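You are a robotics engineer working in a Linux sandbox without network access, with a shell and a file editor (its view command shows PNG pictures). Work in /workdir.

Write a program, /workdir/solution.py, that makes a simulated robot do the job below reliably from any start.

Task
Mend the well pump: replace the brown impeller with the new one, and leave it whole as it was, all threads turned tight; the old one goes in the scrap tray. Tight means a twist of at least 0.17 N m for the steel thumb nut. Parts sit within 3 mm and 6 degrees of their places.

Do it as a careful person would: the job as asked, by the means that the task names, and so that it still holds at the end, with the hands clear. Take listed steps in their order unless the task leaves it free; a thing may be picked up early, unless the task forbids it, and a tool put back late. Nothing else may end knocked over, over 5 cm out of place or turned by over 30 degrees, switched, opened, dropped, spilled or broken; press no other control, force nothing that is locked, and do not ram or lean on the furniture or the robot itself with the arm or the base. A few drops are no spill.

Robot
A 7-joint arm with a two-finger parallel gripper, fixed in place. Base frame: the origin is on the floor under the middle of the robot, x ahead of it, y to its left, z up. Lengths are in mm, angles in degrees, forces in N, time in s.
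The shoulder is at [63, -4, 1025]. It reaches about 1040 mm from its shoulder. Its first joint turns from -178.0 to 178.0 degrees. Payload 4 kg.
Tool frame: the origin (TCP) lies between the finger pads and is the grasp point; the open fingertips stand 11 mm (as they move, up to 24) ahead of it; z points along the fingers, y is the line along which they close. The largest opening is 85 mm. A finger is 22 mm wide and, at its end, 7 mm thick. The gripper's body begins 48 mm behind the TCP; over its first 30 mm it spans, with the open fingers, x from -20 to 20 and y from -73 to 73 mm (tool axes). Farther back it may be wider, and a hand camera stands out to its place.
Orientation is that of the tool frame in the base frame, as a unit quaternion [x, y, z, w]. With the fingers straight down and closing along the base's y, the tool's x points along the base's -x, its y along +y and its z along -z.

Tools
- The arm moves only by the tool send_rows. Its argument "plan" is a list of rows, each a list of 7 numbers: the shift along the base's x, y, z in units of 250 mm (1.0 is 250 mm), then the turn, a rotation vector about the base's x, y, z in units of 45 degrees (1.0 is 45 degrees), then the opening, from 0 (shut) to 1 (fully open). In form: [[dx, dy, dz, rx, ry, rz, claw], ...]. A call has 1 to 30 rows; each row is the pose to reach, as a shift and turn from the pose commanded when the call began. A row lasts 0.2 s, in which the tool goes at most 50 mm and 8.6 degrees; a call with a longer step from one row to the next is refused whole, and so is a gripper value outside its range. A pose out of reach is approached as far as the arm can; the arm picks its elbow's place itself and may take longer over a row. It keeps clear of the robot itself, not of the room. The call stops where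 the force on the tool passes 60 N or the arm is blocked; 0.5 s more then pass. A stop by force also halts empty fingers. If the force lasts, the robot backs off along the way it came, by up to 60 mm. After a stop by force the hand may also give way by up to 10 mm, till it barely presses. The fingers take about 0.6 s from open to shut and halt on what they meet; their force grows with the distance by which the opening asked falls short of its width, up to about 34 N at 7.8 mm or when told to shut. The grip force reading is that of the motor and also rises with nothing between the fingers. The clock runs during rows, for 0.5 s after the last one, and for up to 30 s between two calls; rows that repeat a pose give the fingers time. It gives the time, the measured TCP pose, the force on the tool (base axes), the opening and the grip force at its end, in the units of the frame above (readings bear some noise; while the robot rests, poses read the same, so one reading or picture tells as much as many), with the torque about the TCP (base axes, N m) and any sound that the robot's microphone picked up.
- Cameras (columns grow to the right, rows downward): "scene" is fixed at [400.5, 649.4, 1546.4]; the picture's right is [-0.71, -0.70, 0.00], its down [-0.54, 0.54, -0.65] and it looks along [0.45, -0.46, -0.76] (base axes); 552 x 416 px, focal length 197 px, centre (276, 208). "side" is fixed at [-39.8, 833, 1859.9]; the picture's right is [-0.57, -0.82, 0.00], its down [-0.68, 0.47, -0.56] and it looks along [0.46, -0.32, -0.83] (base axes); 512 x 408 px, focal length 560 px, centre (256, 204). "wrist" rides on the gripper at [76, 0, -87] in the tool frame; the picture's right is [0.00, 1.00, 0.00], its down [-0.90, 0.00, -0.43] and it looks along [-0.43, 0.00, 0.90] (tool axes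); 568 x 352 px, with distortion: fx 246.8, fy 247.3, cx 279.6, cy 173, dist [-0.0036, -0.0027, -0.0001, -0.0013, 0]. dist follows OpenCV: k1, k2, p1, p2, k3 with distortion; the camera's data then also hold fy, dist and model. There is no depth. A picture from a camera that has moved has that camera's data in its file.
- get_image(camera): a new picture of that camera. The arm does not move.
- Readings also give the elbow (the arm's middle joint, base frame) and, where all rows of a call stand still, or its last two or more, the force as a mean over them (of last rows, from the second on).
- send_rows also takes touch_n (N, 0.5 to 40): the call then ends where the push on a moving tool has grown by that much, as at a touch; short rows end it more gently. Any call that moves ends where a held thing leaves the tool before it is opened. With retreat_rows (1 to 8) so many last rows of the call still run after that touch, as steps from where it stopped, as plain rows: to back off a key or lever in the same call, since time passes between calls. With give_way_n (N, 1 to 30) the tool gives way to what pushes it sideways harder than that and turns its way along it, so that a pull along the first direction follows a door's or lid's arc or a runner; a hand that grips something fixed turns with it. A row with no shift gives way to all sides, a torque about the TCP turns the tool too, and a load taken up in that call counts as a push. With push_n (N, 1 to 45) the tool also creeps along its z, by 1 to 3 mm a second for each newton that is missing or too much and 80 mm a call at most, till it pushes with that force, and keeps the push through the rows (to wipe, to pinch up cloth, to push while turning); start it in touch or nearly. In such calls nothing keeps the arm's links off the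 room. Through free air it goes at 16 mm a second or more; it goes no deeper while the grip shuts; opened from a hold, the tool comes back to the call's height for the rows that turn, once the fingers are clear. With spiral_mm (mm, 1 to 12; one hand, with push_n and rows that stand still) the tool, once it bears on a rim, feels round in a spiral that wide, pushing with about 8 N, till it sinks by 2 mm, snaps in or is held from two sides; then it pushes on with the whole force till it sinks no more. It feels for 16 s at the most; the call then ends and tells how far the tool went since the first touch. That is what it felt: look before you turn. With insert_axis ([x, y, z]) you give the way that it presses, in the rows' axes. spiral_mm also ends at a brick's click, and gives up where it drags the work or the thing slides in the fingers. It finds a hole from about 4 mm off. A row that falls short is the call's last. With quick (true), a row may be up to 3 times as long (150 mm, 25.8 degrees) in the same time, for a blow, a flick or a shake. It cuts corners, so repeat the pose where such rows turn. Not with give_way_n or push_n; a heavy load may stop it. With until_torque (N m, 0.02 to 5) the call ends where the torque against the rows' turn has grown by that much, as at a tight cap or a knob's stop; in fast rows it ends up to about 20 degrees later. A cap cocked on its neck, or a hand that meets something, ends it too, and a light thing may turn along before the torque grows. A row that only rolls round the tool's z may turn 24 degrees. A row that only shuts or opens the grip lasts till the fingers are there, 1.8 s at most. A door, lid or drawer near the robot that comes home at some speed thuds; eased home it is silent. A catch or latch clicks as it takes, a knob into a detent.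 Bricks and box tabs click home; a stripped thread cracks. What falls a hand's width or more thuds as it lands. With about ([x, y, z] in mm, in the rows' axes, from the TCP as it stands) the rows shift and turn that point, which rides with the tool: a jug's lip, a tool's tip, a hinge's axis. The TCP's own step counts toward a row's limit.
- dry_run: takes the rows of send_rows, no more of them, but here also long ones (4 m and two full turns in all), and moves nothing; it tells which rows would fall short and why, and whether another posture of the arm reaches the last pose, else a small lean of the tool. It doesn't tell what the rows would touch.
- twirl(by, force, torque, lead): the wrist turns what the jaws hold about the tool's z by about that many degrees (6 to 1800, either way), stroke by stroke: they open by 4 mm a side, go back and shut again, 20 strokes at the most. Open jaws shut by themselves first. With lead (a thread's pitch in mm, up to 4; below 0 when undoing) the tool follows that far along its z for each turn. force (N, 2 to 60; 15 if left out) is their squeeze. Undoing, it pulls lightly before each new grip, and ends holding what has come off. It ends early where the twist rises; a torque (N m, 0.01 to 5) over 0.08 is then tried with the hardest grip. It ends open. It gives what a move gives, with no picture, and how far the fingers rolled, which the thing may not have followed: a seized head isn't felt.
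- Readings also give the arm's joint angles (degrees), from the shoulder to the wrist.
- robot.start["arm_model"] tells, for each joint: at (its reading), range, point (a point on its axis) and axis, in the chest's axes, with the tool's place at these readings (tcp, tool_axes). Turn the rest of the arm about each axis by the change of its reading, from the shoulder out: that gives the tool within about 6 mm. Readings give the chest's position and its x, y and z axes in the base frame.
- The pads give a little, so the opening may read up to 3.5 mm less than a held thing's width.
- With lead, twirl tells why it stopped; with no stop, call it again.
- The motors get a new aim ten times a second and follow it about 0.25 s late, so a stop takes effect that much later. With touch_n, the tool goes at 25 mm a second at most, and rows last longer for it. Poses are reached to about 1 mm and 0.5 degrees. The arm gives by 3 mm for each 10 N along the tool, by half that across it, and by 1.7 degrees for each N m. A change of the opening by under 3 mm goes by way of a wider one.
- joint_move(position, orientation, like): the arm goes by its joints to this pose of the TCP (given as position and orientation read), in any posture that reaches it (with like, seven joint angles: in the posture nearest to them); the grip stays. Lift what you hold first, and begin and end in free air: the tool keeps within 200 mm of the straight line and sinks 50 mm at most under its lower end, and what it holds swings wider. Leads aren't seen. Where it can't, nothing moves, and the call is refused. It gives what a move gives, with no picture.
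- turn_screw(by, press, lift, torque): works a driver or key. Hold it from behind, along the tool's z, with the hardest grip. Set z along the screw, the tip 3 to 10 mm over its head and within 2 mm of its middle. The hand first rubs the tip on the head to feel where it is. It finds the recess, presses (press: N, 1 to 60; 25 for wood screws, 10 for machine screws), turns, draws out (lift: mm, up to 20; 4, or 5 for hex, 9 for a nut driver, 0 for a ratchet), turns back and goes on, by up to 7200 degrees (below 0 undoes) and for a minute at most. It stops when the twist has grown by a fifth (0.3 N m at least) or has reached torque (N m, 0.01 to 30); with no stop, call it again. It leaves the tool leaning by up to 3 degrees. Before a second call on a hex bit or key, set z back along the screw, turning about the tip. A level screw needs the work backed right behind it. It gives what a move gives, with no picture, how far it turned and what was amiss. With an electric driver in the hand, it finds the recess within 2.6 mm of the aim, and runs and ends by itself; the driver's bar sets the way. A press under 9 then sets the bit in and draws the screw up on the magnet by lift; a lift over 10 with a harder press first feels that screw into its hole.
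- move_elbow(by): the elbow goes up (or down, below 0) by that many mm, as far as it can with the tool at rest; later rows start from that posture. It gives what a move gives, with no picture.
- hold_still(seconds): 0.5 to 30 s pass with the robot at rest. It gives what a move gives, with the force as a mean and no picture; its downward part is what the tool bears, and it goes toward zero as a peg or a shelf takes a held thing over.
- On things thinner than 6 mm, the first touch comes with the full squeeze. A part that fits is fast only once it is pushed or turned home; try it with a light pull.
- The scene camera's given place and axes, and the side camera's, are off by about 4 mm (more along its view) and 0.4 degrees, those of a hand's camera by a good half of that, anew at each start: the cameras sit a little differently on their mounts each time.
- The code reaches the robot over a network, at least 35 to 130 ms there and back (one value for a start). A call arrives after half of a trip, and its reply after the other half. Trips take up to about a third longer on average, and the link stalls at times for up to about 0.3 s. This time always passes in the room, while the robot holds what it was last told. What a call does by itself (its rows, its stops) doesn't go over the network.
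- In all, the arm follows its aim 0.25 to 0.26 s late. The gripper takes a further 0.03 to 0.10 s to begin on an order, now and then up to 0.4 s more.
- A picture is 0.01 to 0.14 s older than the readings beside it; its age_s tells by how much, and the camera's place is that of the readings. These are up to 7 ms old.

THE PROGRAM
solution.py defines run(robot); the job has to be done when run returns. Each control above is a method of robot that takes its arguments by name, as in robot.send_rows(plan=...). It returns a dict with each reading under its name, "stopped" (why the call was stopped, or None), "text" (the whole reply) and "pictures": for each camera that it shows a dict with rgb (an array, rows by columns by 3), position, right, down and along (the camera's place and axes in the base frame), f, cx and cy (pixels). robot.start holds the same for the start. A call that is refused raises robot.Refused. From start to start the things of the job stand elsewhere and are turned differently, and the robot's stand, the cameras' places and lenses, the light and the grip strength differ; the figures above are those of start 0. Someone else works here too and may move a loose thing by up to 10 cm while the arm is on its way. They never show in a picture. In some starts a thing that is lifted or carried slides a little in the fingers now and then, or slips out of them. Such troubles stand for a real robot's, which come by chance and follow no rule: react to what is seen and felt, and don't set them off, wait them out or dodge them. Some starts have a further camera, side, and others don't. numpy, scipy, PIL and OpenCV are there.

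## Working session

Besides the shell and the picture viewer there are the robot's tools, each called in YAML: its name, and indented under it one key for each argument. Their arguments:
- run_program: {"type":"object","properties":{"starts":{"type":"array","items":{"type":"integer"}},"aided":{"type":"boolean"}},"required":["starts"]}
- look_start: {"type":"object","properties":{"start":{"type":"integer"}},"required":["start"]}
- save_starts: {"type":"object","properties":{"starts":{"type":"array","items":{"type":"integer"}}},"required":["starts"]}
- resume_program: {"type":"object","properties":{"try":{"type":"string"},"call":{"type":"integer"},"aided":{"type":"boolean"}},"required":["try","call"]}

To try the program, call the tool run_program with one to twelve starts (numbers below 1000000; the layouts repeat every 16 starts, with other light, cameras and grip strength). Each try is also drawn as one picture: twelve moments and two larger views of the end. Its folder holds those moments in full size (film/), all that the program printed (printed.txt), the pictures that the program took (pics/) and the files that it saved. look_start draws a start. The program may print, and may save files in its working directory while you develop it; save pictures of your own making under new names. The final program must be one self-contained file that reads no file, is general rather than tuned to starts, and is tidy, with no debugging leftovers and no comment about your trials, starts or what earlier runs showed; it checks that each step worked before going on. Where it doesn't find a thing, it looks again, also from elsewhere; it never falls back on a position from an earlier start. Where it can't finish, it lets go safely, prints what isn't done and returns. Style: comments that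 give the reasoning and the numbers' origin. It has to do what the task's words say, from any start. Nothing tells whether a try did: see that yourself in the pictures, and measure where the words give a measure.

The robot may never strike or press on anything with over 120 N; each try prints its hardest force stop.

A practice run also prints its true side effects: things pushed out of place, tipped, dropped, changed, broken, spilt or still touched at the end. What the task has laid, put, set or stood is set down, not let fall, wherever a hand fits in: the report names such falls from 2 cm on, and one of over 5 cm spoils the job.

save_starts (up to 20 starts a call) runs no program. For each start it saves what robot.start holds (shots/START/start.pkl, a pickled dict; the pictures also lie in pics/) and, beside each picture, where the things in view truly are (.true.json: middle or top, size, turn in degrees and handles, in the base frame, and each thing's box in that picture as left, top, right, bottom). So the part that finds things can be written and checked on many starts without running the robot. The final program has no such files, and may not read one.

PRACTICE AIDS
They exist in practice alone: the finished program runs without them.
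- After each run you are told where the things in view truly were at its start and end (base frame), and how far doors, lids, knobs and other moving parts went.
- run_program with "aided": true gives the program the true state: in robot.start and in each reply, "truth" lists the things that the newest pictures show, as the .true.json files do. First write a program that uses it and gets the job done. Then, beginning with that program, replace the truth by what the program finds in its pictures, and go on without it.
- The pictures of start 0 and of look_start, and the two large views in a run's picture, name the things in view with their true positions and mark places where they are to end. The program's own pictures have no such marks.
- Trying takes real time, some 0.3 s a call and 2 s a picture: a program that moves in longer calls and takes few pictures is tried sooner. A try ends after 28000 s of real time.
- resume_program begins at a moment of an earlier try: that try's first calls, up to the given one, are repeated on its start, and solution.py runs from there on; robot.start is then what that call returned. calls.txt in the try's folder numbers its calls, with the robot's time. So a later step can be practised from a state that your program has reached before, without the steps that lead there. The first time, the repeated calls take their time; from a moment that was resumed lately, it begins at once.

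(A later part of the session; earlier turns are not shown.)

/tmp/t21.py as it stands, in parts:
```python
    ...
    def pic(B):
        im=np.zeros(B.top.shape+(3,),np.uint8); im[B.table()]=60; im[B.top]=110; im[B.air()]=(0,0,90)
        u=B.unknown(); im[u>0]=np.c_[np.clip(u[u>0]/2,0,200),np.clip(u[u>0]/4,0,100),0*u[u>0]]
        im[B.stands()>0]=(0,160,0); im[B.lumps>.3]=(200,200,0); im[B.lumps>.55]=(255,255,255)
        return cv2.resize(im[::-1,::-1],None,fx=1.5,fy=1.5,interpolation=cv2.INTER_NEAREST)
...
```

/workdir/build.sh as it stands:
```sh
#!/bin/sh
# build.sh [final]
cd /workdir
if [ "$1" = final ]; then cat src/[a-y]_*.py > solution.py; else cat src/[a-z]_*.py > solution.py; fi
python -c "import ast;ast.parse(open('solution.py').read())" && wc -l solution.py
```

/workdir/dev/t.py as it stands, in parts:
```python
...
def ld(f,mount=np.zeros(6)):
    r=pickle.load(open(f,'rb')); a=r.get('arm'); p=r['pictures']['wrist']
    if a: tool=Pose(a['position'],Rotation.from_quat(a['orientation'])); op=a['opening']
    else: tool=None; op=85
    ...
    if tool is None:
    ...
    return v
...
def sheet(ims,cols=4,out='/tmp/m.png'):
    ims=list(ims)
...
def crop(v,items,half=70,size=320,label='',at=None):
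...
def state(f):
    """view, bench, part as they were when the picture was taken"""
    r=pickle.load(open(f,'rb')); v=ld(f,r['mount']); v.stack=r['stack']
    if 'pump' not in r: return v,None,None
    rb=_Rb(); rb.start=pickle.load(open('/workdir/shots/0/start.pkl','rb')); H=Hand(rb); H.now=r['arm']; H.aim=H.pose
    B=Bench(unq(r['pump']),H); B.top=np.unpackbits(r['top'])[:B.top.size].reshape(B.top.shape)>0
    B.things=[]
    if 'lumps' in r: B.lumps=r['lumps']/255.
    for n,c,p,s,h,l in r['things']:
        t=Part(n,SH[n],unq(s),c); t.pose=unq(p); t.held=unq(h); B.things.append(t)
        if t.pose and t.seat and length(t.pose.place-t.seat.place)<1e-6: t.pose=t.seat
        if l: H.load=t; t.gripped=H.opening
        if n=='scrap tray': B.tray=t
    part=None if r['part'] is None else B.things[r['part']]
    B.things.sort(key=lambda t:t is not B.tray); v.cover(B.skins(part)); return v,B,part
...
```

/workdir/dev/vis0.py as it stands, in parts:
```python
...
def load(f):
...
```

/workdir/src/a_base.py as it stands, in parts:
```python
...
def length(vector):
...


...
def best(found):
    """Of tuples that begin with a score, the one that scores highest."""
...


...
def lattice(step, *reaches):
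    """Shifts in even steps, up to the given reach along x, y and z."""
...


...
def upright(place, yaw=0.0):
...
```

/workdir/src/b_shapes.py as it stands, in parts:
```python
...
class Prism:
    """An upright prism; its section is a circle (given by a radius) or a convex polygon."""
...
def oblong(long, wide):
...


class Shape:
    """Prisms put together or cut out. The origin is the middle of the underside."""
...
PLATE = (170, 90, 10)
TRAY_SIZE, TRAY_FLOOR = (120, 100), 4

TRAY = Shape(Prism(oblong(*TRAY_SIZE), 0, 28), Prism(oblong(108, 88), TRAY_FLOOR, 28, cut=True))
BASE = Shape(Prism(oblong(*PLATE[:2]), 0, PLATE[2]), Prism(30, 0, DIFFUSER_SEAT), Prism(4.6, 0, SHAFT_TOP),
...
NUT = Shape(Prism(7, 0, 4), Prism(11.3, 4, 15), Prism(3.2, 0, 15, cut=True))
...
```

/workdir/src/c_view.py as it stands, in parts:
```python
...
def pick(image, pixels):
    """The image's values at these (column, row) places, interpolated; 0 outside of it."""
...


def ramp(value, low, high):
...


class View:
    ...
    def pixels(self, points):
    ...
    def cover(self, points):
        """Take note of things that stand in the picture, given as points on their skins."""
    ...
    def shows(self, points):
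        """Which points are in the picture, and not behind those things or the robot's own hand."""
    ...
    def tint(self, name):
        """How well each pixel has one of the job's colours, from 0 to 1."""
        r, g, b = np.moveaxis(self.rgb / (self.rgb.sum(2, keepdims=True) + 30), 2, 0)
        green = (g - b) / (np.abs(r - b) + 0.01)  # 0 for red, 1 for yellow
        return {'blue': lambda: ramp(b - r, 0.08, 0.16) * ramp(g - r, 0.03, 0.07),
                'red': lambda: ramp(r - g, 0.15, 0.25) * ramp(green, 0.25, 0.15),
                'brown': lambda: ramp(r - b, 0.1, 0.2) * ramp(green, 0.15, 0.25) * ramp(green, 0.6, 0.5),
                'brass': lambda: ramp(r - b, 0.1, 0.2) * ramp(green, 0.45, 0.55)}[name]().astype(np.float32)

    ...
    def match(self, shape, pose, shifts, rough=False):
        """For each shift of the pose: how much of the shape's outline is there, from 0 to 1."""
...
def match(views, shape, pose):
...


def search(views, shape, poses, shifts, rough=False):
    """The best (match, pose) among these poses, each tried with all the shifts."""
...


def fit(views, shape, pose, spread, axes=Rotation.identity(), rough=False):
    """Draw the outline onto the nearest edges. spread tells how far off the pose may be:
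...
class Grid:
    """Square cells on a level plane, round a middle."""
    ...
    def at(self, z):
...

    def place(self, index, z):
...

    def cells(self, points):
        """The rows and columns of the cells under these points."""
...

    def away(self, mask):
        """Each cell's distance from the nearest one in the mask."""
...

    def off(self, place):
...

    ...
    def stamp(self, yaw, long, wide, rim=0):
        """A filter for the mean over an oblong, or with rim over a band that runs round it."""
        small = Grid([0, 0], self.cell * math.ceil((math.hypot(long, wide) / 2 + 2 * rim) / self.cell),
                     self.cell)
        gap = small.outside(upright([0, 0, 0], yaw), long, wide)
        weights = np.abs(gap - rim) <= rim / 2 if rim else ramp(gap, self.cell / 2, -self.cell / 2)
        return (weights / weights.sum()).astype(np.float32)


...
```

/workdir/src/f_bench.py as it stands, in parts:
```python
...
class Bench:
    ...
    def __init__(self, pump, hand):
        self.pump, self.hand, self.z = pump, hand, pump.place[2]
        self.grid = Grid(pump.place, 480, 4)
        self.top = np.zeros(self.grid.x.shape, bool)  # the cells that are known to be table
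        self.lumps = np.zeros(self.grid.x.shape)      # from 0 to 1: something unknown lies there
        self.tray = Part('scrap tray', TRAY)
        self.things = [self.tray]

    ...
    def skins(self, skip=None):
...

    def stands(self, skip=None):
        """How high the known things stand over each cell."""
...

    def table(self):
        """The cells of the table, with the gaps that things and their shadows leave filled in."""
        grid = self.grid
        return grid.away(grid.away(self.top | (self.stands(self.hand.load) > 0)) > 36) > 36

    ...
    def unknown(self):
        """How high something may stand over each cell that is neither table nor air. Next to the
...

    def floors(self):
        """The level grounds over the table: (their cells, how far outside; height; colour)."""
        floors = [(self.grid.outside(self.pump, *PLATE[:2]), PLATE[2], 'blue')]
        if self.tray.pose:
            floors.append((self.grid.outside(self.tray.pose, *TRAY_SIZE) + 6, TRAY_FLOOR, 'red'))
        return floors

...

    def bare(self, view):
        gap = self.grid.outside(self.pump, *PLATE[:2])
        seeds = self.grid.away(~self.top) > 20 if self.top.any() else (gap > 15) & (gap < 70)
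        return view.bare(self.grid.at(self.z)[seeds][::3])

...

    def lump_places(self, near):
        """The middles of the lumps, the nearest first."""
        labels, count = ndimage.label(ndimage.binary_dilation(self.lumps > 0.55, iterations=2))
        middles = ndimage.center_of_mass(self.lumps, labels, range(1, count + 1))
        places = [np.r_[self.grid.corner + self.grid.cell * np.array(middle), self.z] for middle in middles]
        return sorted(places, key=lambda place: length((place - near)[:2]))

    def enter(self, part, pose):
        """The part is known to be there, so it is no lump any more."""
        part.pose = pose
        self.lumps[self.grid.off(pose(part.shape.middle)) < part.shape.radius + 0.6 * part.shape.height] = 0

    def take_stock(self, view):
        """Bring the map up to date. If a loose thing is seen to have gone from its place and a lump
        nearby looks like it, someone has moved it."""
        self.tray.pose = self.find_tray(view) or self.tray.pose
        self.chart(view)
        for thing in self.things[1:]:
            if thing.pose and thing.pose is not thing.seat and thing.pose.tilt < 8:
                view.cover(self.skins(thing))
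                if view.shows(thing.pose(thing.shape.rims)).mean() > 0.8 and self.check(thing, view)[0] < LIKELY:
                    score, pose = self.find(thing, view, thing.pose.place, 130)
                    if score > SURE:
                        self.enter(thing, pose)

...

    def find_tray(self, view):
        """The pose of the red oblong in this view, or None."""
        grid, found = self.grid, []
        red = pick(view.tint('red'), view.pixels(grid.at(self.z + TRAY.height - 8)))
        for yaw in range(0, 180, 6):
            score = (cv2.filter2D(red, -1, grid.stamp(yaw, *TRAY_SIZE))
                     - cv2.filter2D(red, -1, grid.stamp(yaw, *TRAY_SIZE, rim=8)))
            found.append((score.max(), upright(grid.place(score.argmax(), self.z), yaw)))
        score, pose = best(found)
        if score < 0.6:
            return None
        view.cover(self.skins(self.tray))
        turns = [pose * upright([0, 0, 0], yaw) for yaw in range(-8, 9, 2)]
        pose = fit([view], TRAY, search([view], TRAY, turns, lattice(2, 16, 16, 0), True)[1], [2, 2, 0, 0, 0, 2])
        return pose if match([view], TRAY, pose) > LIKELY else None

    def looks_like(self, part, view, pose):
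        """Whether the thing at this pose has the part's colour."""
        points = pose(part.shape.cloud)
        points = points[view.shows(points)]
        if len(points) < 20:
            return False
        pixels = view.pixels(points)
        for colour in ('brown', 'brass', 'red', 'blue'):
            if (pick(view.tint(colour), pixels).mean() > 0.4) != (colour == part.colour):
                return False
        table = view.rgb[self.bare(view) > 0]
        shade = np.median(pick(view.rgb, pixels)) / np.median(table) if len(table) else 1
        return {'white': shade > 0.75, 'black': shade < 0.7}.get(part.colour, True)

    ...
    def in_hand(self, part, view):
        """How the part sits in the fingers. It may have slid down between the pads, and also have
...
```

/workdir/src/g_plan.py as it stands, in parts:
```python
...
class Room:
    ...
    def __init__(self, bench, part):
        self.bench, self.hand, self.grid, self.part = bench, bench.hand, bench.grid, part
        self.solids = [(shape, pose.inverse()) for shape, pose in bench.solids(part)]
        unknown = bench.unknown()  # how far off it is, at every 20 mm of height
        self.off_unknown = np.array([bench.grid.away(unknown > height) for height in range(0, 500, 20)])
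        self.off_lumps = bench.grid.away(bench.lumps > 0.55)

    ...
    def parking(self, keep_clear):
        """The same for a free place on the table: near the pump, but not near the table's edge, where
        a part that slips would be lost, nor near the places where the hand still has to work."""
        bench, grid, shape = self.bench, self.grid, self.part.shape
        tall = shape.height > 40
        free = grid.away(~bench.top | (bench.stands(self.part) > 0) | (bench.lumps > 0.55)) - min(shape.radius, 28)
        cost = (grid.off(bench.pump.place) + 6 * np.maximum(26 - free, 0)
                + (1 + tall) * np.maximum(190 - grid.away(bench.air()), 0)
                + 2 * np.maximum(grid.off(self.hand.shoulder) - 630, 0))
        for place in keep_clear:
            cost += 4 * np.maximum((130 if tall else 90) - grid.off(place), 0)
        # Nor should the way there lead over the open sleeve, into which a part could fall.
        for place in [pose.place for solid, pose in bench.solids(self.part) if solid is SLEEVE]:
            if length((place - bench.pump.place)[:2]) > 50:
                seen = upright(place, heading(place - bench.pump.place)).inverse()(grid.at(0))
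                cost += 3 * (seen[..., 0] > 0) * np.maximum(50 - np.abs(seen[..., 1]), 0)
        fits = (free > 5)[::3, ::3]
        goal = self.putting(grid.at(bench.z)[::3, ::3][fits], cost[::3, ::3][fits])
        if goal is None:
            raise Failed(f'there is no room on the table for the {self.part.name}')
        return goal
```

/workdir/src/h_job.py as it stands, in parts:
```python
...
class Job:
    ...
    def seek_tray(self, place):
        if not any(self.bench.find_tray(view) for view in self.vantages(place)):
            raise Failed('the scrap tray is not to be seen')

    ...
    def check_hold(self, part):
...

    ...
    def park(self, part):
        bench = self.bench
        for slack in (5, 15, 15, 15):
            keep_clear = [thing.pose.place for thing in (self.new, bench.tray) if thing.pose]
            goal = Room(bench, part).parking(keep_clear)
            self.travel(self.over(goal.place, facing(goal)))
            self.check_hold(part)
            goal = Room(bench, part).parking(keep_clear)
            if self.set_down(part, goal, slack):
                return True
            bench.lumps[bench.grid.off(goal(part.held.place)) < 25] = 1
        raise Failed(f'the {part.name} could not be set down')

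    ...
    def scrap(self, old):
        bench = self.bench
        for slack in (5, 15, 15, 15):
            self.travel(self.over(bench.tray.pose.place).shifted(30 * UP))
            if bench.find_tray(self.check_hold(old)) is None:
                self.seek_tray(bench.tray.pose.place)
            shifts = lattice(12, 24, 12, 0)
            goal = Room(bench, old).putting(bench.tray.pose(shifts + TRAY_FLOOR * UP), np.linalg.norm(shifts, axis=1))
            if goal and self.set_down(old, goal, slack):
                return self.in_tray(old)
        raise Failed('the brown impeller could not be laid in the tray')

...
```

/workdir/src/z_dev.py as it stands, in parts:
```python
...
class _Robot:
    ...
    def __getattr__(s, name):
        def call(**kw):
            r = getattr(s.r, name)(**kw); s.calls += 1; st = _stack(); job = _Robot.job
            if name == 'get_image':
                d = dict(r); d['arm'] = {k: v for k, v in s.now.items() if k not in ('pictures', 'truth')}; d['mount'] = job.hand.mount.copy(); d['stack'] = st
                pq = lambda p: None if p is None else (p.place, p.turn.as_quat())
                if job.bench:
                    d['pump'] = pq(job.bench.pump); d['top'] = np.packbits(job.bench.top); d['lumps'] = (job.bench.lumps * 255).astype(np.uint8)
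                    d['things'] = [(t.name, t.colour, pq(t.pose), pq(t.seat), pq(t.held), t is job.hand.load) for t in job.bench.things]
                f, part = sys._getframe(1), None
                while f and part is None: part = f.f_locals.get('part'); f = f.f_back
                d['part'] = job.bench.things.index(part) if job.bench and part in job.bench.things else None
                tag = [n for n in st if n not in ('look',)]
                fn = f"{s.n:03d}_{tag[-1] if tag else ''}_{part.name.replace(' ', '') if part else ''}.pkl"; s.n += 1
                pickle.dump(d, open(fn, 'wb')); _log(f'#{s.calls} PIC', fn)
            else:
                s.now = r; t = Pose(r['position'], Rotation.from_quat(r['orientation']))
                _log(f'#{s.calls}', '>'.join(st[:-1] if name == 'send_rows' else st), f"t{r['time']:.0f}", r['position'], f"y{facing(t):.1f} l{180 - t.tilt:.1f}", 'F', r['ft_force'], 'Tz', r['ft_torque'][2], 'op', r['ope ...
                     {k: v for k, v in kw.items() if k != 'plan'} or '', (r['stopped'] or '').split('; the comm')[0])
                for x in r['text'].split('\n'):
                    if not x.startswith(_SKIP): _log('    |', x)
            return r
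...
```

View /tmp/m.png

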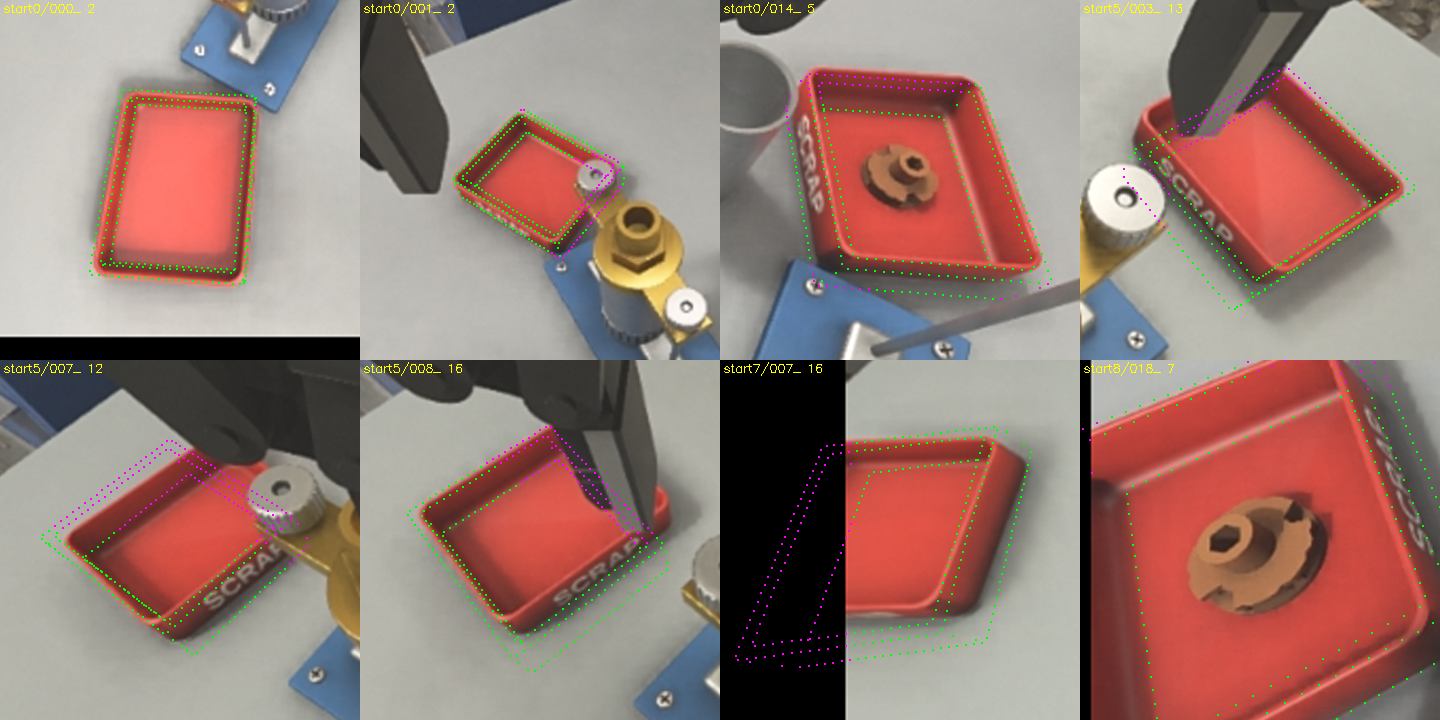

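```bash
cd /workdir && cat > /tmp/t23.py <<'E'
exec(open('/workdir/dev/t.py').read())
V=[]
for run in ['010_start0','010_start1','010_start2','010_start3','010_start7','010_start8']:
    fs=sorted(glob.glob(f'runs/{run}/*.pkl')); mount=pickle.load(open(fs[7],'rb'))['mount']
    T=[t for f in fs[:3] for t in ld(f).truth or [] if 'tray' in t['name'] and 'centre' in t][0]; tp=upright([*T['centre'][:2],720],T['yaw'])
    for f in fs[:6]+[f for f in fs if 'scrap' in f]:
        v=ld(f,mount)
        if v.shows(tp(TRAY.rims)).mean()>.8: V.append((v,tp))
print(len(V))
for out,wall,h,fl in itertools.product((0,2,4),(2,3.5,5),(26,28),(4,)):
    S=Shape(Prism(oblong(120-out,100-out),0,h),Prism(oblong(120-out-2*wall,100-out-2*wall),fl,h,cut=True))
    print(out,wall,h,fl,'%.3f'%np.mean([match([v],S,fit([v],S,p,[.5,.5,0,0,0,.5])) for v,p in V]))
E
python /tmp/t23.py | sort -k5 -n | tail -6
```

```text
0 3.5 28 4 0.628
0 2 26 4 0.629
4 2 26 4 0.629
4 2 28 4 0.631
2 2 26 4 0.644
2 2 28 4 0.644
```

```bash
cd /workdir && cat > dev/ed.py <<'E'
def sub(f,a,b):
    f='/workdir/src/'+f; s=open(f).read(); assert s.count(a)==1,(f,a,s.count(a)); open(f,'w').write(s.replace(a,b))
def cut(f,a,b,new):
    f='/workdir/src/'+f; s=open(f).read(); assert s.count(a)==1,(f,a,s.count(a)); i=s.index(a); j=s.index(b,i); open(f,'w').write(s[:i]+new+s[j:])
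E
python - <<'E'
exec(open('/workdir/dev/ed.py').read())
sub('b_shapes.py','TRAY_SIZE, TRAY_FLOOR = (120, 100), 4','TRAY_SIZE, TRAY_FLOOR = (119, 99), 4')
sub('b_shapes.py','oblong(108, 88)','oblong(114, 94)')
sub('c_view.py',"'red': lambda: ramp(r - g, 0.15, 0.25)","'red': lambda: ramp(r - g, 0.07, 0.13)")
f='f_bench.py'
cut(f,'    def find_tray(self, view):','    def looks_like','''    def redness(self, view, pose):
        """How much of a tray at this pose is red in the view; None if too little of it shows."""
        view.cover(self.skins(self.tray))
        points = pose(TRAY.cloud[::5])
        shown = view.shows(points)
        return pick(view.tint('red'), view.pixels(points[shown])).mean() if shown.mean() > 0.4 else None

    def track_tray(self, view):
        """Look for the red oblong, unless it is where it was. Tells whether the view shows it."""
        grid, tray = self.grid, self.tray
        before = tray.pose and self.redness(view, tray.pose)
        if before and before > 0.9:
            return True
        red = pick(view.tint('red'), view.pixels(grid.at(self.z + TRAY.height - 8)))
        scores = {yaw: cv2.filter2D(red, -1, grid.stamp(yaw, *TRAY_SIZE) - grid.stamp(yaw, *TRAY_SIZE, rim=8))
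                  for yaw in range(0, 180, 6)}
        score, yaw = best((score.max(), yaw) for yaw, score in scores.items())
        if score > 0.6:
            view.cover(self.skins(tray))
            turns = [upright(grid.place(scores[yaw].argmax(), self.z), yaw + turn + across)
                     for turn in range(-8, 9, 2) for across in (0, 90)]
            pose = fit([view], TRAY, search([view], TRAY, turns, lattice(2, 20, 20, 0), True)[1], [2, 2, 0, 0, 0, 2])
            if (self.redness(view, pose) or 0) > max(before or 0, 0.8):
                tray.pose = pose
                return True
        return (before or 0) > 0.8

''')
sub(f,"        self.tray.pose = self.find_tray(view) or self.tray.pose\n","        self.track_tray(view)\n")
sub(f,"*TRAY_SIZE) + 6, TRAY_FLOOR","*TRAY_SIZE) + 3, TRAY_FLOOR")
cut(f,'    def bare(self, view):','    def lump_places','''    def in_sight(self, view):
        """The cells that the unknown can't hide from this view."""
        sight = np.linspace(self.grid.at(self.z), view.camera.place, 12)[1:-1]
        return (self.unknown()[self.grid.cells(sight)] < sight[..., 2] - self.z).all(0)

    def chart(self, view):
        """Enter the bare table that the view shows, and the lumps: on the table whatever has sharp
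        edges, which shadows have not, and on the plate or in the tray whatever has another colour."""
        grid = self.grid
        view.cover(self.skins())
        gap = grid.outside(self.pump, *PLATE[:2])
        seeds = (grid.away(~self.top) > 20) & self.in_sight(view) if self.top.any() else (gap > 15) & (gap < 70)
        bare = view.bare(grid.at(self.z)[seeds])
        self.top |= ndimage.binary_opening(pick(bare, view.pixels(grid.at(self.z))) > 0.5, iterations=2)
        sharp = cv2.dilate(ramp(np.sqrt(view.slopes[..., 0] + view.slopes[..., 2]), 0.03, 0.06), np.ones((9, 9)))
        points = grid.at(self.z + 8)
        strange = pick(sharp * (1 - bare), view.pixels(points))
        seen = view.shows(points) & (pick(cv2.dilate(view.nearness, np.ones((9, 9))), view.pixels(points)) == 0)
        for outside, height, colour in self.floors():
            points, inside = grid.at(self.z + height), outside < -3
            strange[inside] = 1 - pick(view.tint(colour), view.pixels(points))[inside]
            seen[inside] = (view.shows(points) & (grid.away(self.stands() > height + 4) > 4))[inside]
        seen = ndimage.binary_erosion(seen & self.in_sight(view)) & (grid.away(~self.table()) > 10)
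        self.lumps[seen] = (ndimage.uniform_filter(strange * seen, 3) > 0.8)[seen]

''')
sub(f,"self.lumps = np.zeros(self.grid.x.shape)      # from 0 to 1: something unknown lies there","self.lumps = np.zeros(self.grid.x.shape, bool)  # those where something unknown lies")
sub(f,"ndimage.binary_dilation(self.lumps > 0.55, iterations=2)","ndimage.binary_dilation(self.lumps, iterations=2)")
sub(f,"+ 0.6 * part.shape.height] = 0","+ 0.6 * part.shape.height] = False")
sub(f,'''        table = view.rgb[self.bare(view) > 0]
        shade = np.median(pick(view.rgb, pixels)) / np.median(table) if len(table) else 1
''','''        table = self.grid.at(self.z)[self.top & (self.grid.off(pose.place) < 200)]
        table = pick(view.rgb, view.pixels(table[view.shows(table)]))
        shade = np.median(pick(view.rgb, pixels)) / np.median(table) if len(table) else 1
''')
sub(f,"return grid.away(grid.away(self.top | (self.stands(self.hand.load) > 0)) > 36) > 36","return grid.away(grid.away(self.top | (self.stands(self.hand.load) > 0)) > 36) > 37")
sub('g_plan.py',"bench.grid.away(bench.lumps > 0.55)","bench.grid.away(bench.lumps)")
sub('g_plan.py',"| (bench.lumps > 0.55))","| bench.lumps)")
sub('h_job.py',"< 25] = 1","< 25] = True")
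sub('h_job.py',"self.bench.find_tray(view) for","self.bench.track_tray(view) for")
sub('h_job.py',"if bench.find_tray(self.check_hold(old)) is None:","if not bench.track_tray(self.check_hold(old)):")
cut('c_view.py','        small = Grid([0, 0]','        gap = small','''        small = Grid([0, 0], self.cell * math.ceil((math.hypot(long, wide) / 2 + 32) / self.cell), self.cell)
''')
sub('c_view.py','or with rim over a band that runs round it."""','or with rim (up to 16) over a band that runs round it."""')
sub('z_dev.py',"(job.bench.lumps * 255).astype(np.uint8)","np.packbits(job.bench.lumps)")
E
sed -i "s|B.lumps=r\['lumps'\]/255.|B.lumps=np.unpackbits(r['lumps'])[:B.top.size].reshape(B.top.shape)>0|" dev/t.py
sed -i "s/; im\[B.lumps>.3\]=(200,200,0); im\[B.lumps>.55\]/; im[B.lumps]/" /tmp/t21.py
(python /tmp/t21.py 010_start0 010_start1 010_start2 010_start5 010_start7 010_start8)
```

```text
010_start0 lumps 1 new 0.64 [-0.05 -0.01  0.  ] tray (array([-0.88, -0.6 ]), 0.7) 2.8s
    1 1 2 2 2 2 3 3 3 3 2 (new  0.70) 2 2 2 2 (diff 0.51) 2 2 4 4 (slee 0.82) 4 3 4 4 (head 0.63) 4 4 2 2 2 3 3 18.5s
010_start1 lumps 3 new 0.70 [-0.01 -0.01  0.  ] tray (array([1.53, 0.84]), -1.4) 3.6s
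    1 1 1 1 3T2 3 4 4 4 2 1 2 2 4 3 3 3 3 (new  0.73) 3 3 3 3 (diff 0.56) 2 2 4T1 3 (slee 0.68) 5 5 5T13 5 (head 0.65) 3 3 4 4T11 4 4 4 4 4 4 4 4 4 27.8s
010_start2 lumps 4 new 0.65 [0.07 0.03 0.  ] tray (array([-0.68, -1.99]), 0.4) 4.9s
    2 2T1 2 3 3 3 3 2 2T16 2 1 (new  0.70) 1 1 2 2 (diff 0.52) 1T14 1 1 2 (slee 0.68) 3 2 2T0 1 (head 0.62) 2 2 0 2 2 2 2 21.3s
010_start5 lumps 1 new 0.66 [ 0.05 -0.    0.  ] tray (array([1.33, 0.2 ]), 0.5) 3.3s
    1 0T1 1 3 3 4 3 3 3 3 3 3 5 6 (new  0.72) 4 5 5 4 (diff 0.52) 3 3 2 2 (slee 0.67) 5 4 4 4 (head 0.63) 2 3 2 2 2 2 2 21.0s
010_start7 lumps 3 new 0.63 [0.07 0.04 0.  ] tray (array([-1.61, -0.03]), 0.5) 3.9s
    1 1 2 3 3 3 3 4 3 3 3 (new  0.71) 4 4 3 3 (diff 0.56) 1 1 3 3 (slee 0.77) 3 3 2 2 (head 0.62) 3 3 3 2 1 2 3 19.8s
010_start8 lumps 1 new 0.72 [-0.01 -0.05  0.  ] tray (array([ 1.17, -1.14]), -0.1) 2.9s
    0 0 1 1 1 1T3 2 3 3 5 5T1 3T3 3 3 (new  0.73) 3 2 4 5 (diff 0.57) 4 5 4 4 4 5 3 4T2 17.1s
```

View /tmp/m.png

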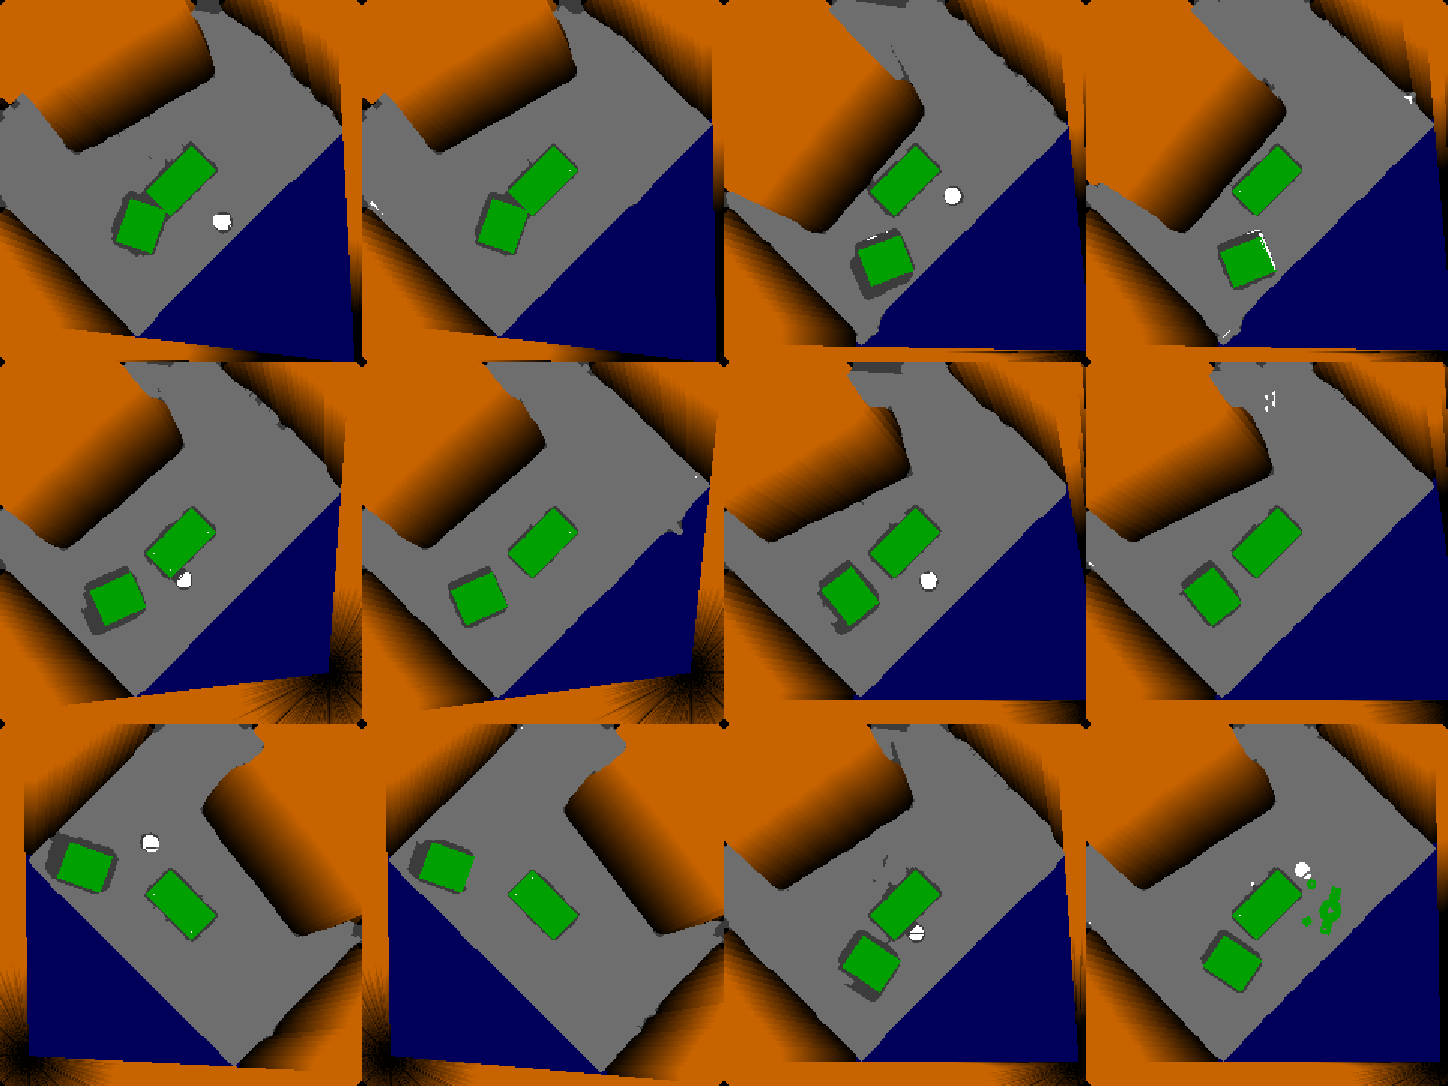

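```bash
cd /workdir && python - <<'E'
exec(open('/workdir/dev/ed.py').read())
f='f_bench.py'
sub(f,'''        if before and before > 0.9:
            return True
''','''        if before and before > 0.85:
            return True
''')
sub(f,'''            if (self.redness(view, pose) or 0) > max(before or 0, 0.8):
                tray.pose = pose
                return True
        return (before or 0) > 0.8
''','''            gain = match([view], TRAY, pose) - (match([view], TRAY, tray.pose) if tray.pose else 0)
            if (self.redness(view, pose) or 0) > 0.8 and gain > 0.1:
                tray.pose = pose
                return True
        return (before or 0) > 0.7
''')
cut(f,'    def lump_places(self, near):','    def enter(','''    def lump_places(self, near):
        """The middles of the lumps, the nearest first. Even a nut covers ten cells."""
        labels, count = ndimage.label(ndimage.binary_dilation(self.lumps, iterations=2))
        lumps = [self.grid.at(self.z)[self.lumps & (labels == k + 1)] for k in range(count)]
        return sorted((cells.mean(0) for cells in lumps if len(cells) > 4), key=lambda place: length((place - near)[:2]))

''')
E
./build.sh
```

```text
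1737 solution.py
```

run_program:
  starts: [1,3,4,8]
  aided: true

```text
start 1: the program ran to its end; ended at 444 s after 206 calls; force stops 0; side effects: none; picture: runs/012_start1/film.png
truly, at the start (base frame, mm): impeller middle [471.0, 368.0, 729.0], turned 75.0 degrees; steel sleeve middle [513.0, 498.0, 803.0], turned -45.0 degrees; brass pump head middle [513.0, 498.0, 859.0], turned -45.0 degrees; steel thumb nut middle [476.0, 535.0, 860.0], turned -45.0 degrees; steel thumb nut middle [550.0, 462.0, 860.0], turned -45.0 degrees; scrap tray top [297.0, 550.0, 724.0], turned 112.0 degrees
truly, at the end (base frame, mm): black diffuser middle [512.0, 498.0, 785.0], turned -45.0 degrees; impeller middle [513.0, 498.0, 804.0], turned -45.0 degrees; black diffuser middle [512.0, 498.0, 803.0], turned -45.0 degrees; impeller middle [471.0, 368.0, 729.0], turned 75.0 degrees; black diffuser middle [560.0, 306.0, 729.0], turned -103.0 degrees; steel sleeve middle [416.0, 595.0, 759.0], turned -16.0 degrees; brass pump head middle [633.0, 342.0, 747.0], turned -74.0 degrees; steel thumb nut middle [418.0, 464.0, 727.0], turned 173.0 degrees; steel thumb nut middle [563.0, 377.0, 727.0], turned 148.0 degrees; brown impeller middle [393.0, 415.0, 729.0], turned -54.0 degrees; scrap tray top [297.0, 550.0, 724.0], turned 112.0 degrees; scrap tray middle [297.0, 550.0, 734.0], turned 112.0 degrees; pump leaflet middle [598.0, 655.0, 853.0], turned -40.0 degrees
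Stopped: the brown impeller could not be laid in the tray.
Not done: scrap the brown impeller, fit the new impeller, close the pump, tighten the nuts, check the scrap tray.

start 3: the program ran to its end; ended at 441 s after 201 calls; force stops 0; side effects: none; picture: runs/012_start3/film.png
truly, at the start (base frame, mm): impeller middle [464.0, 454.0, 729.0], turned -151.0 degrees; steel sleeve middle [371.0, 428.0, 803.0], turned -45.0 degrees; brass pump head middle [371.0, 428.0, 859.0], turned -45.0 degrees; steel thumb nut middle [335.0, 464.0, 860.0], turned -45.0 degrees; steel thumb nut middle [408.0, 391.0, 860.0], turned -45.0 degrees; scrap tray top [227.0, 559.0, 724.0], turned 55.0 degrees; scrap tray middle [227.0, 559.0, 734.0], turned 55.0 degrees
truly, at the end (base frame, mm): black diffuser middle [372.0, 428.0, 785.0], turned -45.0 degrees; impeller middle [371.0, 428.0, 804.0], turned -45.0 degrees; black diffuser middle [372.0, 428.0, 803.0], turned -45.0 degrees; impeller middle [464.0, 454.0, 729.0], turned -151.0 degrees; black diffuser middle [288.0, 367.0, 729.0], turned 43.0 degrees; steel sleeve middle [575.0, 392.0, 759.0], turned -67.0 degrees; brass pump head middle [515.0, 332.0, 747.0], turned -69.0 degrees; steel thumb nut middle [383.0, 548.0, 727.0], turned -180.0 degrees; steel thumb nut middle [456.0, 295.0, 727.0], turned 167.0 degrees; brown impeller middle [335.0, 320.0, 729.0], turned -25.0 degrees; scrap tray top [227.0, 559.0, 724.0], turned 55.0 degrees; scrap tray middle [227.0, 559.0, 734.0], turned 55.0 degrees; pump leaflet middle [461.0, 711.0, 853.0], turned -57.0 degrees
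Stopped: the brown impeller could not be laid in the tray.
Not done: scrap the brown impeller, fit the new impeller, close the pump, tighten the nuts, check the scrap tray.

start 4: the program ran to its end; ended at 451 s after 201 calls; force stops 0; side effects: none; picture: runs/012_start4/film.png
truly, at the start (base frame, mm): impeller middle [169.0, 480.0, 729.0], turned -48.0 degrees; steel sleeve middle [442.0, 428.0, 803.0], turned -45.0 degrees; brass pump head middle [442.0, 428.0, 859.0], turned -45.0 degrees; steel thumb nut middle [405.0, 464.0, 860.0], turned -45.0 degrees; steel thumb nut middle [479.0, 391.0, 860.0], turned -45.0 degrees; scrap tray top [317.0, 546.0, 724.0], turned -89.0 degrees
truly, at the end (base frame, mm): black diffuser middle [443.0, 427.0, 785.0], turned -45.0 degrees; impeller middle [442.0, 428.0, 804.0], turned -45.0 degrees; black diffuser middle [443.0, 427.0, 803.0], turned -45.0 degrees; impeller middle [169.0, 480.0, 729.0], turned -48.0 degrees; black diffuser middle [358.0, 368.0, 729.0], turned 20.0 degrees; steel sleeve middle [562.0, 452.0, 759.0], turned -60.0 degrees; brass pump head middle [586.0, 272.0, 747.0], turned -108.0 degrees; steel thumb nut middle [574.0, 343.0, 727.0], turned 65.0 degrees; steel thumb nut middle [527.0, 307.0, 727.0], turned 174.0 degrees; brown impeller middle [406.0, 318.0, 729.0], turned -32.0 degrees; scrap tray top [317.0, 546.0, 724.0], turned -89.0 degrees; scrap tray middle [317.0, 546.0, 734.0], turned -89.0 degrees; pump leaflet middle [575.0, 688.0, 853.0], turned -28.0 degrees
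Stopped: the brown impeller could not be laid in the tray.
Not done: scrap the brown impeller, fit the new impeller, close the pump, tighten the nuts, check the scrap tray.

start 8: the program ran to its end; ended at 462 s after 208 calls; force stops 0; side effects: none; picture: runs/012_start8/film.png
truly, at the start (base frame, mm): impeller middle [399.0, 433.0, 729.0], turned 165.0 degrees; steel sleeve middle [477.0, 463.0, 803.0], turned -45.0 degrees; brass pump head middle [477.0, 463.0, 859.0], turned -45.0 degrees; steel thumb nut middle [441.0, 500.0, 860.0], turned -45.0 degrees; steel thumb nut middle [514.0, 426.0, 860.0], turned -45.0 degrees; scrap tray top [319.0, 555.0, 724.0], turned 56.0 degrees; scrap tray middle [319.0, 555.0, 734.0], turned 56.0 degrees
truly, at the end (base frame, mm): black diffuser middle [477.0, 463.0, 803.0], turned -44.0 degrees; impeller middle [399.0, 433.0, 729.0], turned 165.0 degrees; black diffuser middle [430.0, 343.0, 729.0], turned -3.0 degrees; steel sleeve middle [501.0, 319.0, 759.0], turned -39.0 degrees; brass pump head middle [609.0, 391.0, 747.0], turned -69.0 degrees; steel thumb nut middle [611.0, 307.0, 727.0], turned 90.0 degrees; steel thumb nut middle [562.0, 343.0, 727.0], turned 176.0 degrees; brown impeller middle [634.0, 247.0, 729.0], turned -51.0 degrees; scrap tray top [319.0, 555.0, 724.0], turned 56.0 degrees; pump leaflet middle [714.0, 670.0, 853.0], turned -57.0 degrees
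Stopped: the brown impeller could not be laid in the tray.
Not done: scrap the brown impeller, fit the new impeller, close the pump, tighten the nuts, check the scrap tray.
```

```bash
cd /workdir; grep -E '^  (==|!!)|thud|left the' runs/012_start1/log.txt | grep -v pulls_free | cut -c1-200 | sed 's/  */ /g' | head -50; python - <<'E'
exec(open('/workdir/dev/t.py').read())
for k in (1,3,4,8):
    f=sorted(glob.glob(f'runs/012_start{k}/*'+'.pkl')); 
    for g in f[-11:-8]:
        v,B,p=state(g); print(g[4:],v.stack,B.redness(v,B.tray.pose), v.shows(B.tray.pose(TRAY.cloud)).mean())
E
```

```text
 == spot_pump () -> (0.44, P([510.1 490.1 720. ] yaw 135.0 tilt 0.0)) [4s] 
 == spot_pump () -> (0.55, P([514.1 498.1 708. ] yaw 135.0 tilt 0.0)) 
 == calibrate () -> ([ 0.29 0.81 0.32 -0.03 0.19 -0.11], P([512.56 498.97 718.02] yaw 135.1 tilt 0.0), 0.20) 
 == touch () -> 2.08 
 == find (new impeller) -> (0.67, P([470.55 367.98 720.1 ] yaw 0.0 tilt 0.0)) <genexpr>
 == find (new impeller) -> (0.66, P([470.53 368.14 720.1 ] yaw 0.0 tilt 0.0)) <genexpr>
 == find (new impeller) -> (0.00, P([455.53 353.67 720.1 ] yaw 0.0 tilt 0.0)) <genexpr>
 == find (new impeller) -> (0.64, P([470.72 368.23 720.1 ] yaw 0.0 tilt 0.0)) <genexpr>
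 == find (new impeller) -> (0.66, P([470.47 368. 720.1 ] yaw 0.0 tilt 0.0)) <genexpr>
 == find (new impeller) -> (0.70, P([470.75 368.36 720.1 ] yaw 0.0 tilt 0.0)) <genexpr>
 == grip (nut) -> True 
 == parking (nut) -> P([416.43 462.95 747.97] yaw -172.6 tilt 179.8) 
 == in_hand (nut) -> P([-12.62 0.07 30.77] yaw 113.9 tilt 145.5) was P([-0.02 0. 27.87] yaw 118.3 tilt 179.8) 
 == parking (nut) -> P([577.95 362.43 752.6 ] yaw 140.6 tilt 145.5) 
 == set_down (nut) -> True 
 == grip (nut) -> True 
 == parking (nut) -> P([417.33 463.07 748.17] yaw -172.6 tilt 179.8) 
 == in_hand (nut) -> P([ 0.89 0. 28.06] yaw 127.1 tilt 179.8) was P([ 0.89 0. 28.06] yaw 127.1 tilt 179.8) 
 == parking (nut) -> P([417.33 463.07 748.17] yaw -172.6 tilt 179.8) 
 == set_down (nut) -> True 
 == check (nut) -> (0.20, P([566.83 371.29 720.1 ] yaw 22.5 tilt 0.0)) take_stock
 == find (nut) -> (0.00, None) take_stock
 == grip (head) -> True 
 == parking (head) -> P([631.65 342.71 767.4 ] yaw 15.9 tilt 179.9) 
 == in_hand (head) -> P([ 0.9 0. 47.3] yaw -90.1 tilt 179.9) was P([ 0.9 0. 47.3] yaw -90.1 tilt 179.9) 
 == parking (head) -> P([631.65 342.71 767.4 ] yaw 15.9 tilt 179.9) 
 == set_down (head) -> True 
 == grip (sleeve) -> True 
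 == parking (sleeve) -> P([416.44 595.1 800.4 ] yaw 134.1 tilt 179.9) 
 == in_hand (sleeve) -> P([-0.05 -0. 80.3 ] yaw -30.1 tilt 179.9) was P([-0.05 0. 80.3 ] yaw -30.1 tilt 179.9) 
 == parking (sleeve) -> P([416.44 595.1 800.4 ] yaw 134.1 tilt 179.9) 
 == set_down (sleeve) -> True 
 == grip (diffuser) -> True 
 == parking (diffuser) -> P([560.23 306.62 746.4 ] yaw 46.5 tilt 179.9) 
 == check (nut) -> (0.17, P([568.28 371.2 720.1 ] yaw 22.5 tilt 0.0)) take_stock
 == find (nut) -> (0.00, None) take_stock
 == in_hand (diffuser) -> P([ 0.44 -0. 26.3 ] yaw -29.9 tilt 179.9) was P([ 0.44 0. 26.3 ] yaw -29.9 tilt 179.9) 
 == parking (diffuser) -> P([560.23 306.62 746.4 ] yaw 46.5 tilt 179.9) 
 == set_down (diffuser) -> True 
 == grip (impeller) -> True 
 == in_hand (impeller) -> P([ 0.17 0. 33.7 ] yaw -28.3 tilt 180.0) was P([ 0.17 0. 33.7 ] yaw -30.3 tilt 180.0) 
 == in_hand (impeller) -> P([ 0.17 0. 33.7 ] yaw -32.3 tilt 180.0) was P([ 0.17 0. 33.7 ] yaw -28.3 tilt 180.0) 
 == in_hand (impeller) -> P([ 0.17 0. 33.7 ] yaw -32.3 tilt 180.0) was P([ 0.17 0. 33.7 ] yaw -32.3 tilt 180.0) 
 == in_hand (impeller) -> P([ 0.17 0. 33.7 ] yaw -32.3 tilt 180.0) was P([ 0.17 0. 33.7 ] yaw -32.3 tilt 180.0) 
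 !! scrap (impeller) Failed('the brown impeller could not be laid in the tray')
 == parking (impeller) -> P([392.58 414.81 753.8 ] yaw 96.3 tilt 180.0) 
 == check (nut) -> (0.33, P([568.53 373.54 720.1 ] yaw 22.5 tilt 0.0)) take_stock
 == find (nut) -> (0.00, None) take_stock
 == in_hand (impeller) -> P([ 0.17 0. 33.7 ] yaw -32.3 tilt 180.0) was P([ 0.17 0. 33.7 ] yaw -32.3 tilt 180.0) 
 == parking (impeller) -> P([392.58 414.81 753.8 ] yaw 96.3 tilt 180.0) 
/012_start1/012_check_hold_head.pkl ['park', 'check_hold', 'look', 'look'] None 0.0
/012_start1/013_take_sleeve.pkl ['take', 'look', 'look'] 0.8668205 0.5871886120996441
/012_start1/014_check_hold_sleeve.pkl ['park', 'check_hold', 'look', 'look'] 0.9162287 0.9969157769869513
/012_start3/012_check_hold_head.pkl ['park', 'check_hold', 'look', 'look'] None 0.3727164887307236
/012_start3/013_take_sleeve.pkl ['take', 'look', 'look'] None 0.1601423487544484
/012_start3/014_check_hold_sleeve.pkl ['park', 'check_hold', 'look', 'look'] None 0.008066429418742586
/012_start4/012_check_hold_head.pkl ['park', 'check_hold', 'look', 'look'] None 0.0
/012_start4/013_take_sleeve.pkl ['take', 'look', 'look'] None 0.35634638196915774
/012_start4/014_check_hold_sleeve.pkl ['park', 'check_hold', 'look', 'look'] 0.94034785 0.8813760379596679
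/012_start8/012_check_hold_head.pkl ['park', 'check_hold', 'look', 'look'] None 0.0232502965599051
/012_start8/013_take_sleeve.pkl ['take', 'look', 'look'] 0.8096249 0.4721233689205219
/012_start8/014_check_hold_sleeve.pkl ['park', 'check_hold', 'look', 'look'] None 0.0
```

```bash
cd /workdir && cat > /tmp/t24.py <<'E'
exec(open('/workdir/dev/t.py').read())
ims=[]
for f in sorted(glob.glob('runs/012_start*/*check_hold_nut.pkl'))+sorted(glob.glob('runs/012_start1/*check_hold_[hsdi]*.pkl'))[:4]:
    v,B,p=state(f); was=v.tool*p.held; new=v.tool*B.in_hand(p,v)
    ims.append(crop(v,[(p.shape,new)],55 if p.shape is NUT else 110,330,f'{f[13:22]} {match([v],p.shape,fit([v],p.shape,was,[1,1,1,1,1,1])):.2f} {match([v],p.shape,new):.2f}',at=was(p.shape.middle)))
sheet(ims,4)
E
python /tmp/t24.py
```

```text
(no output)
```

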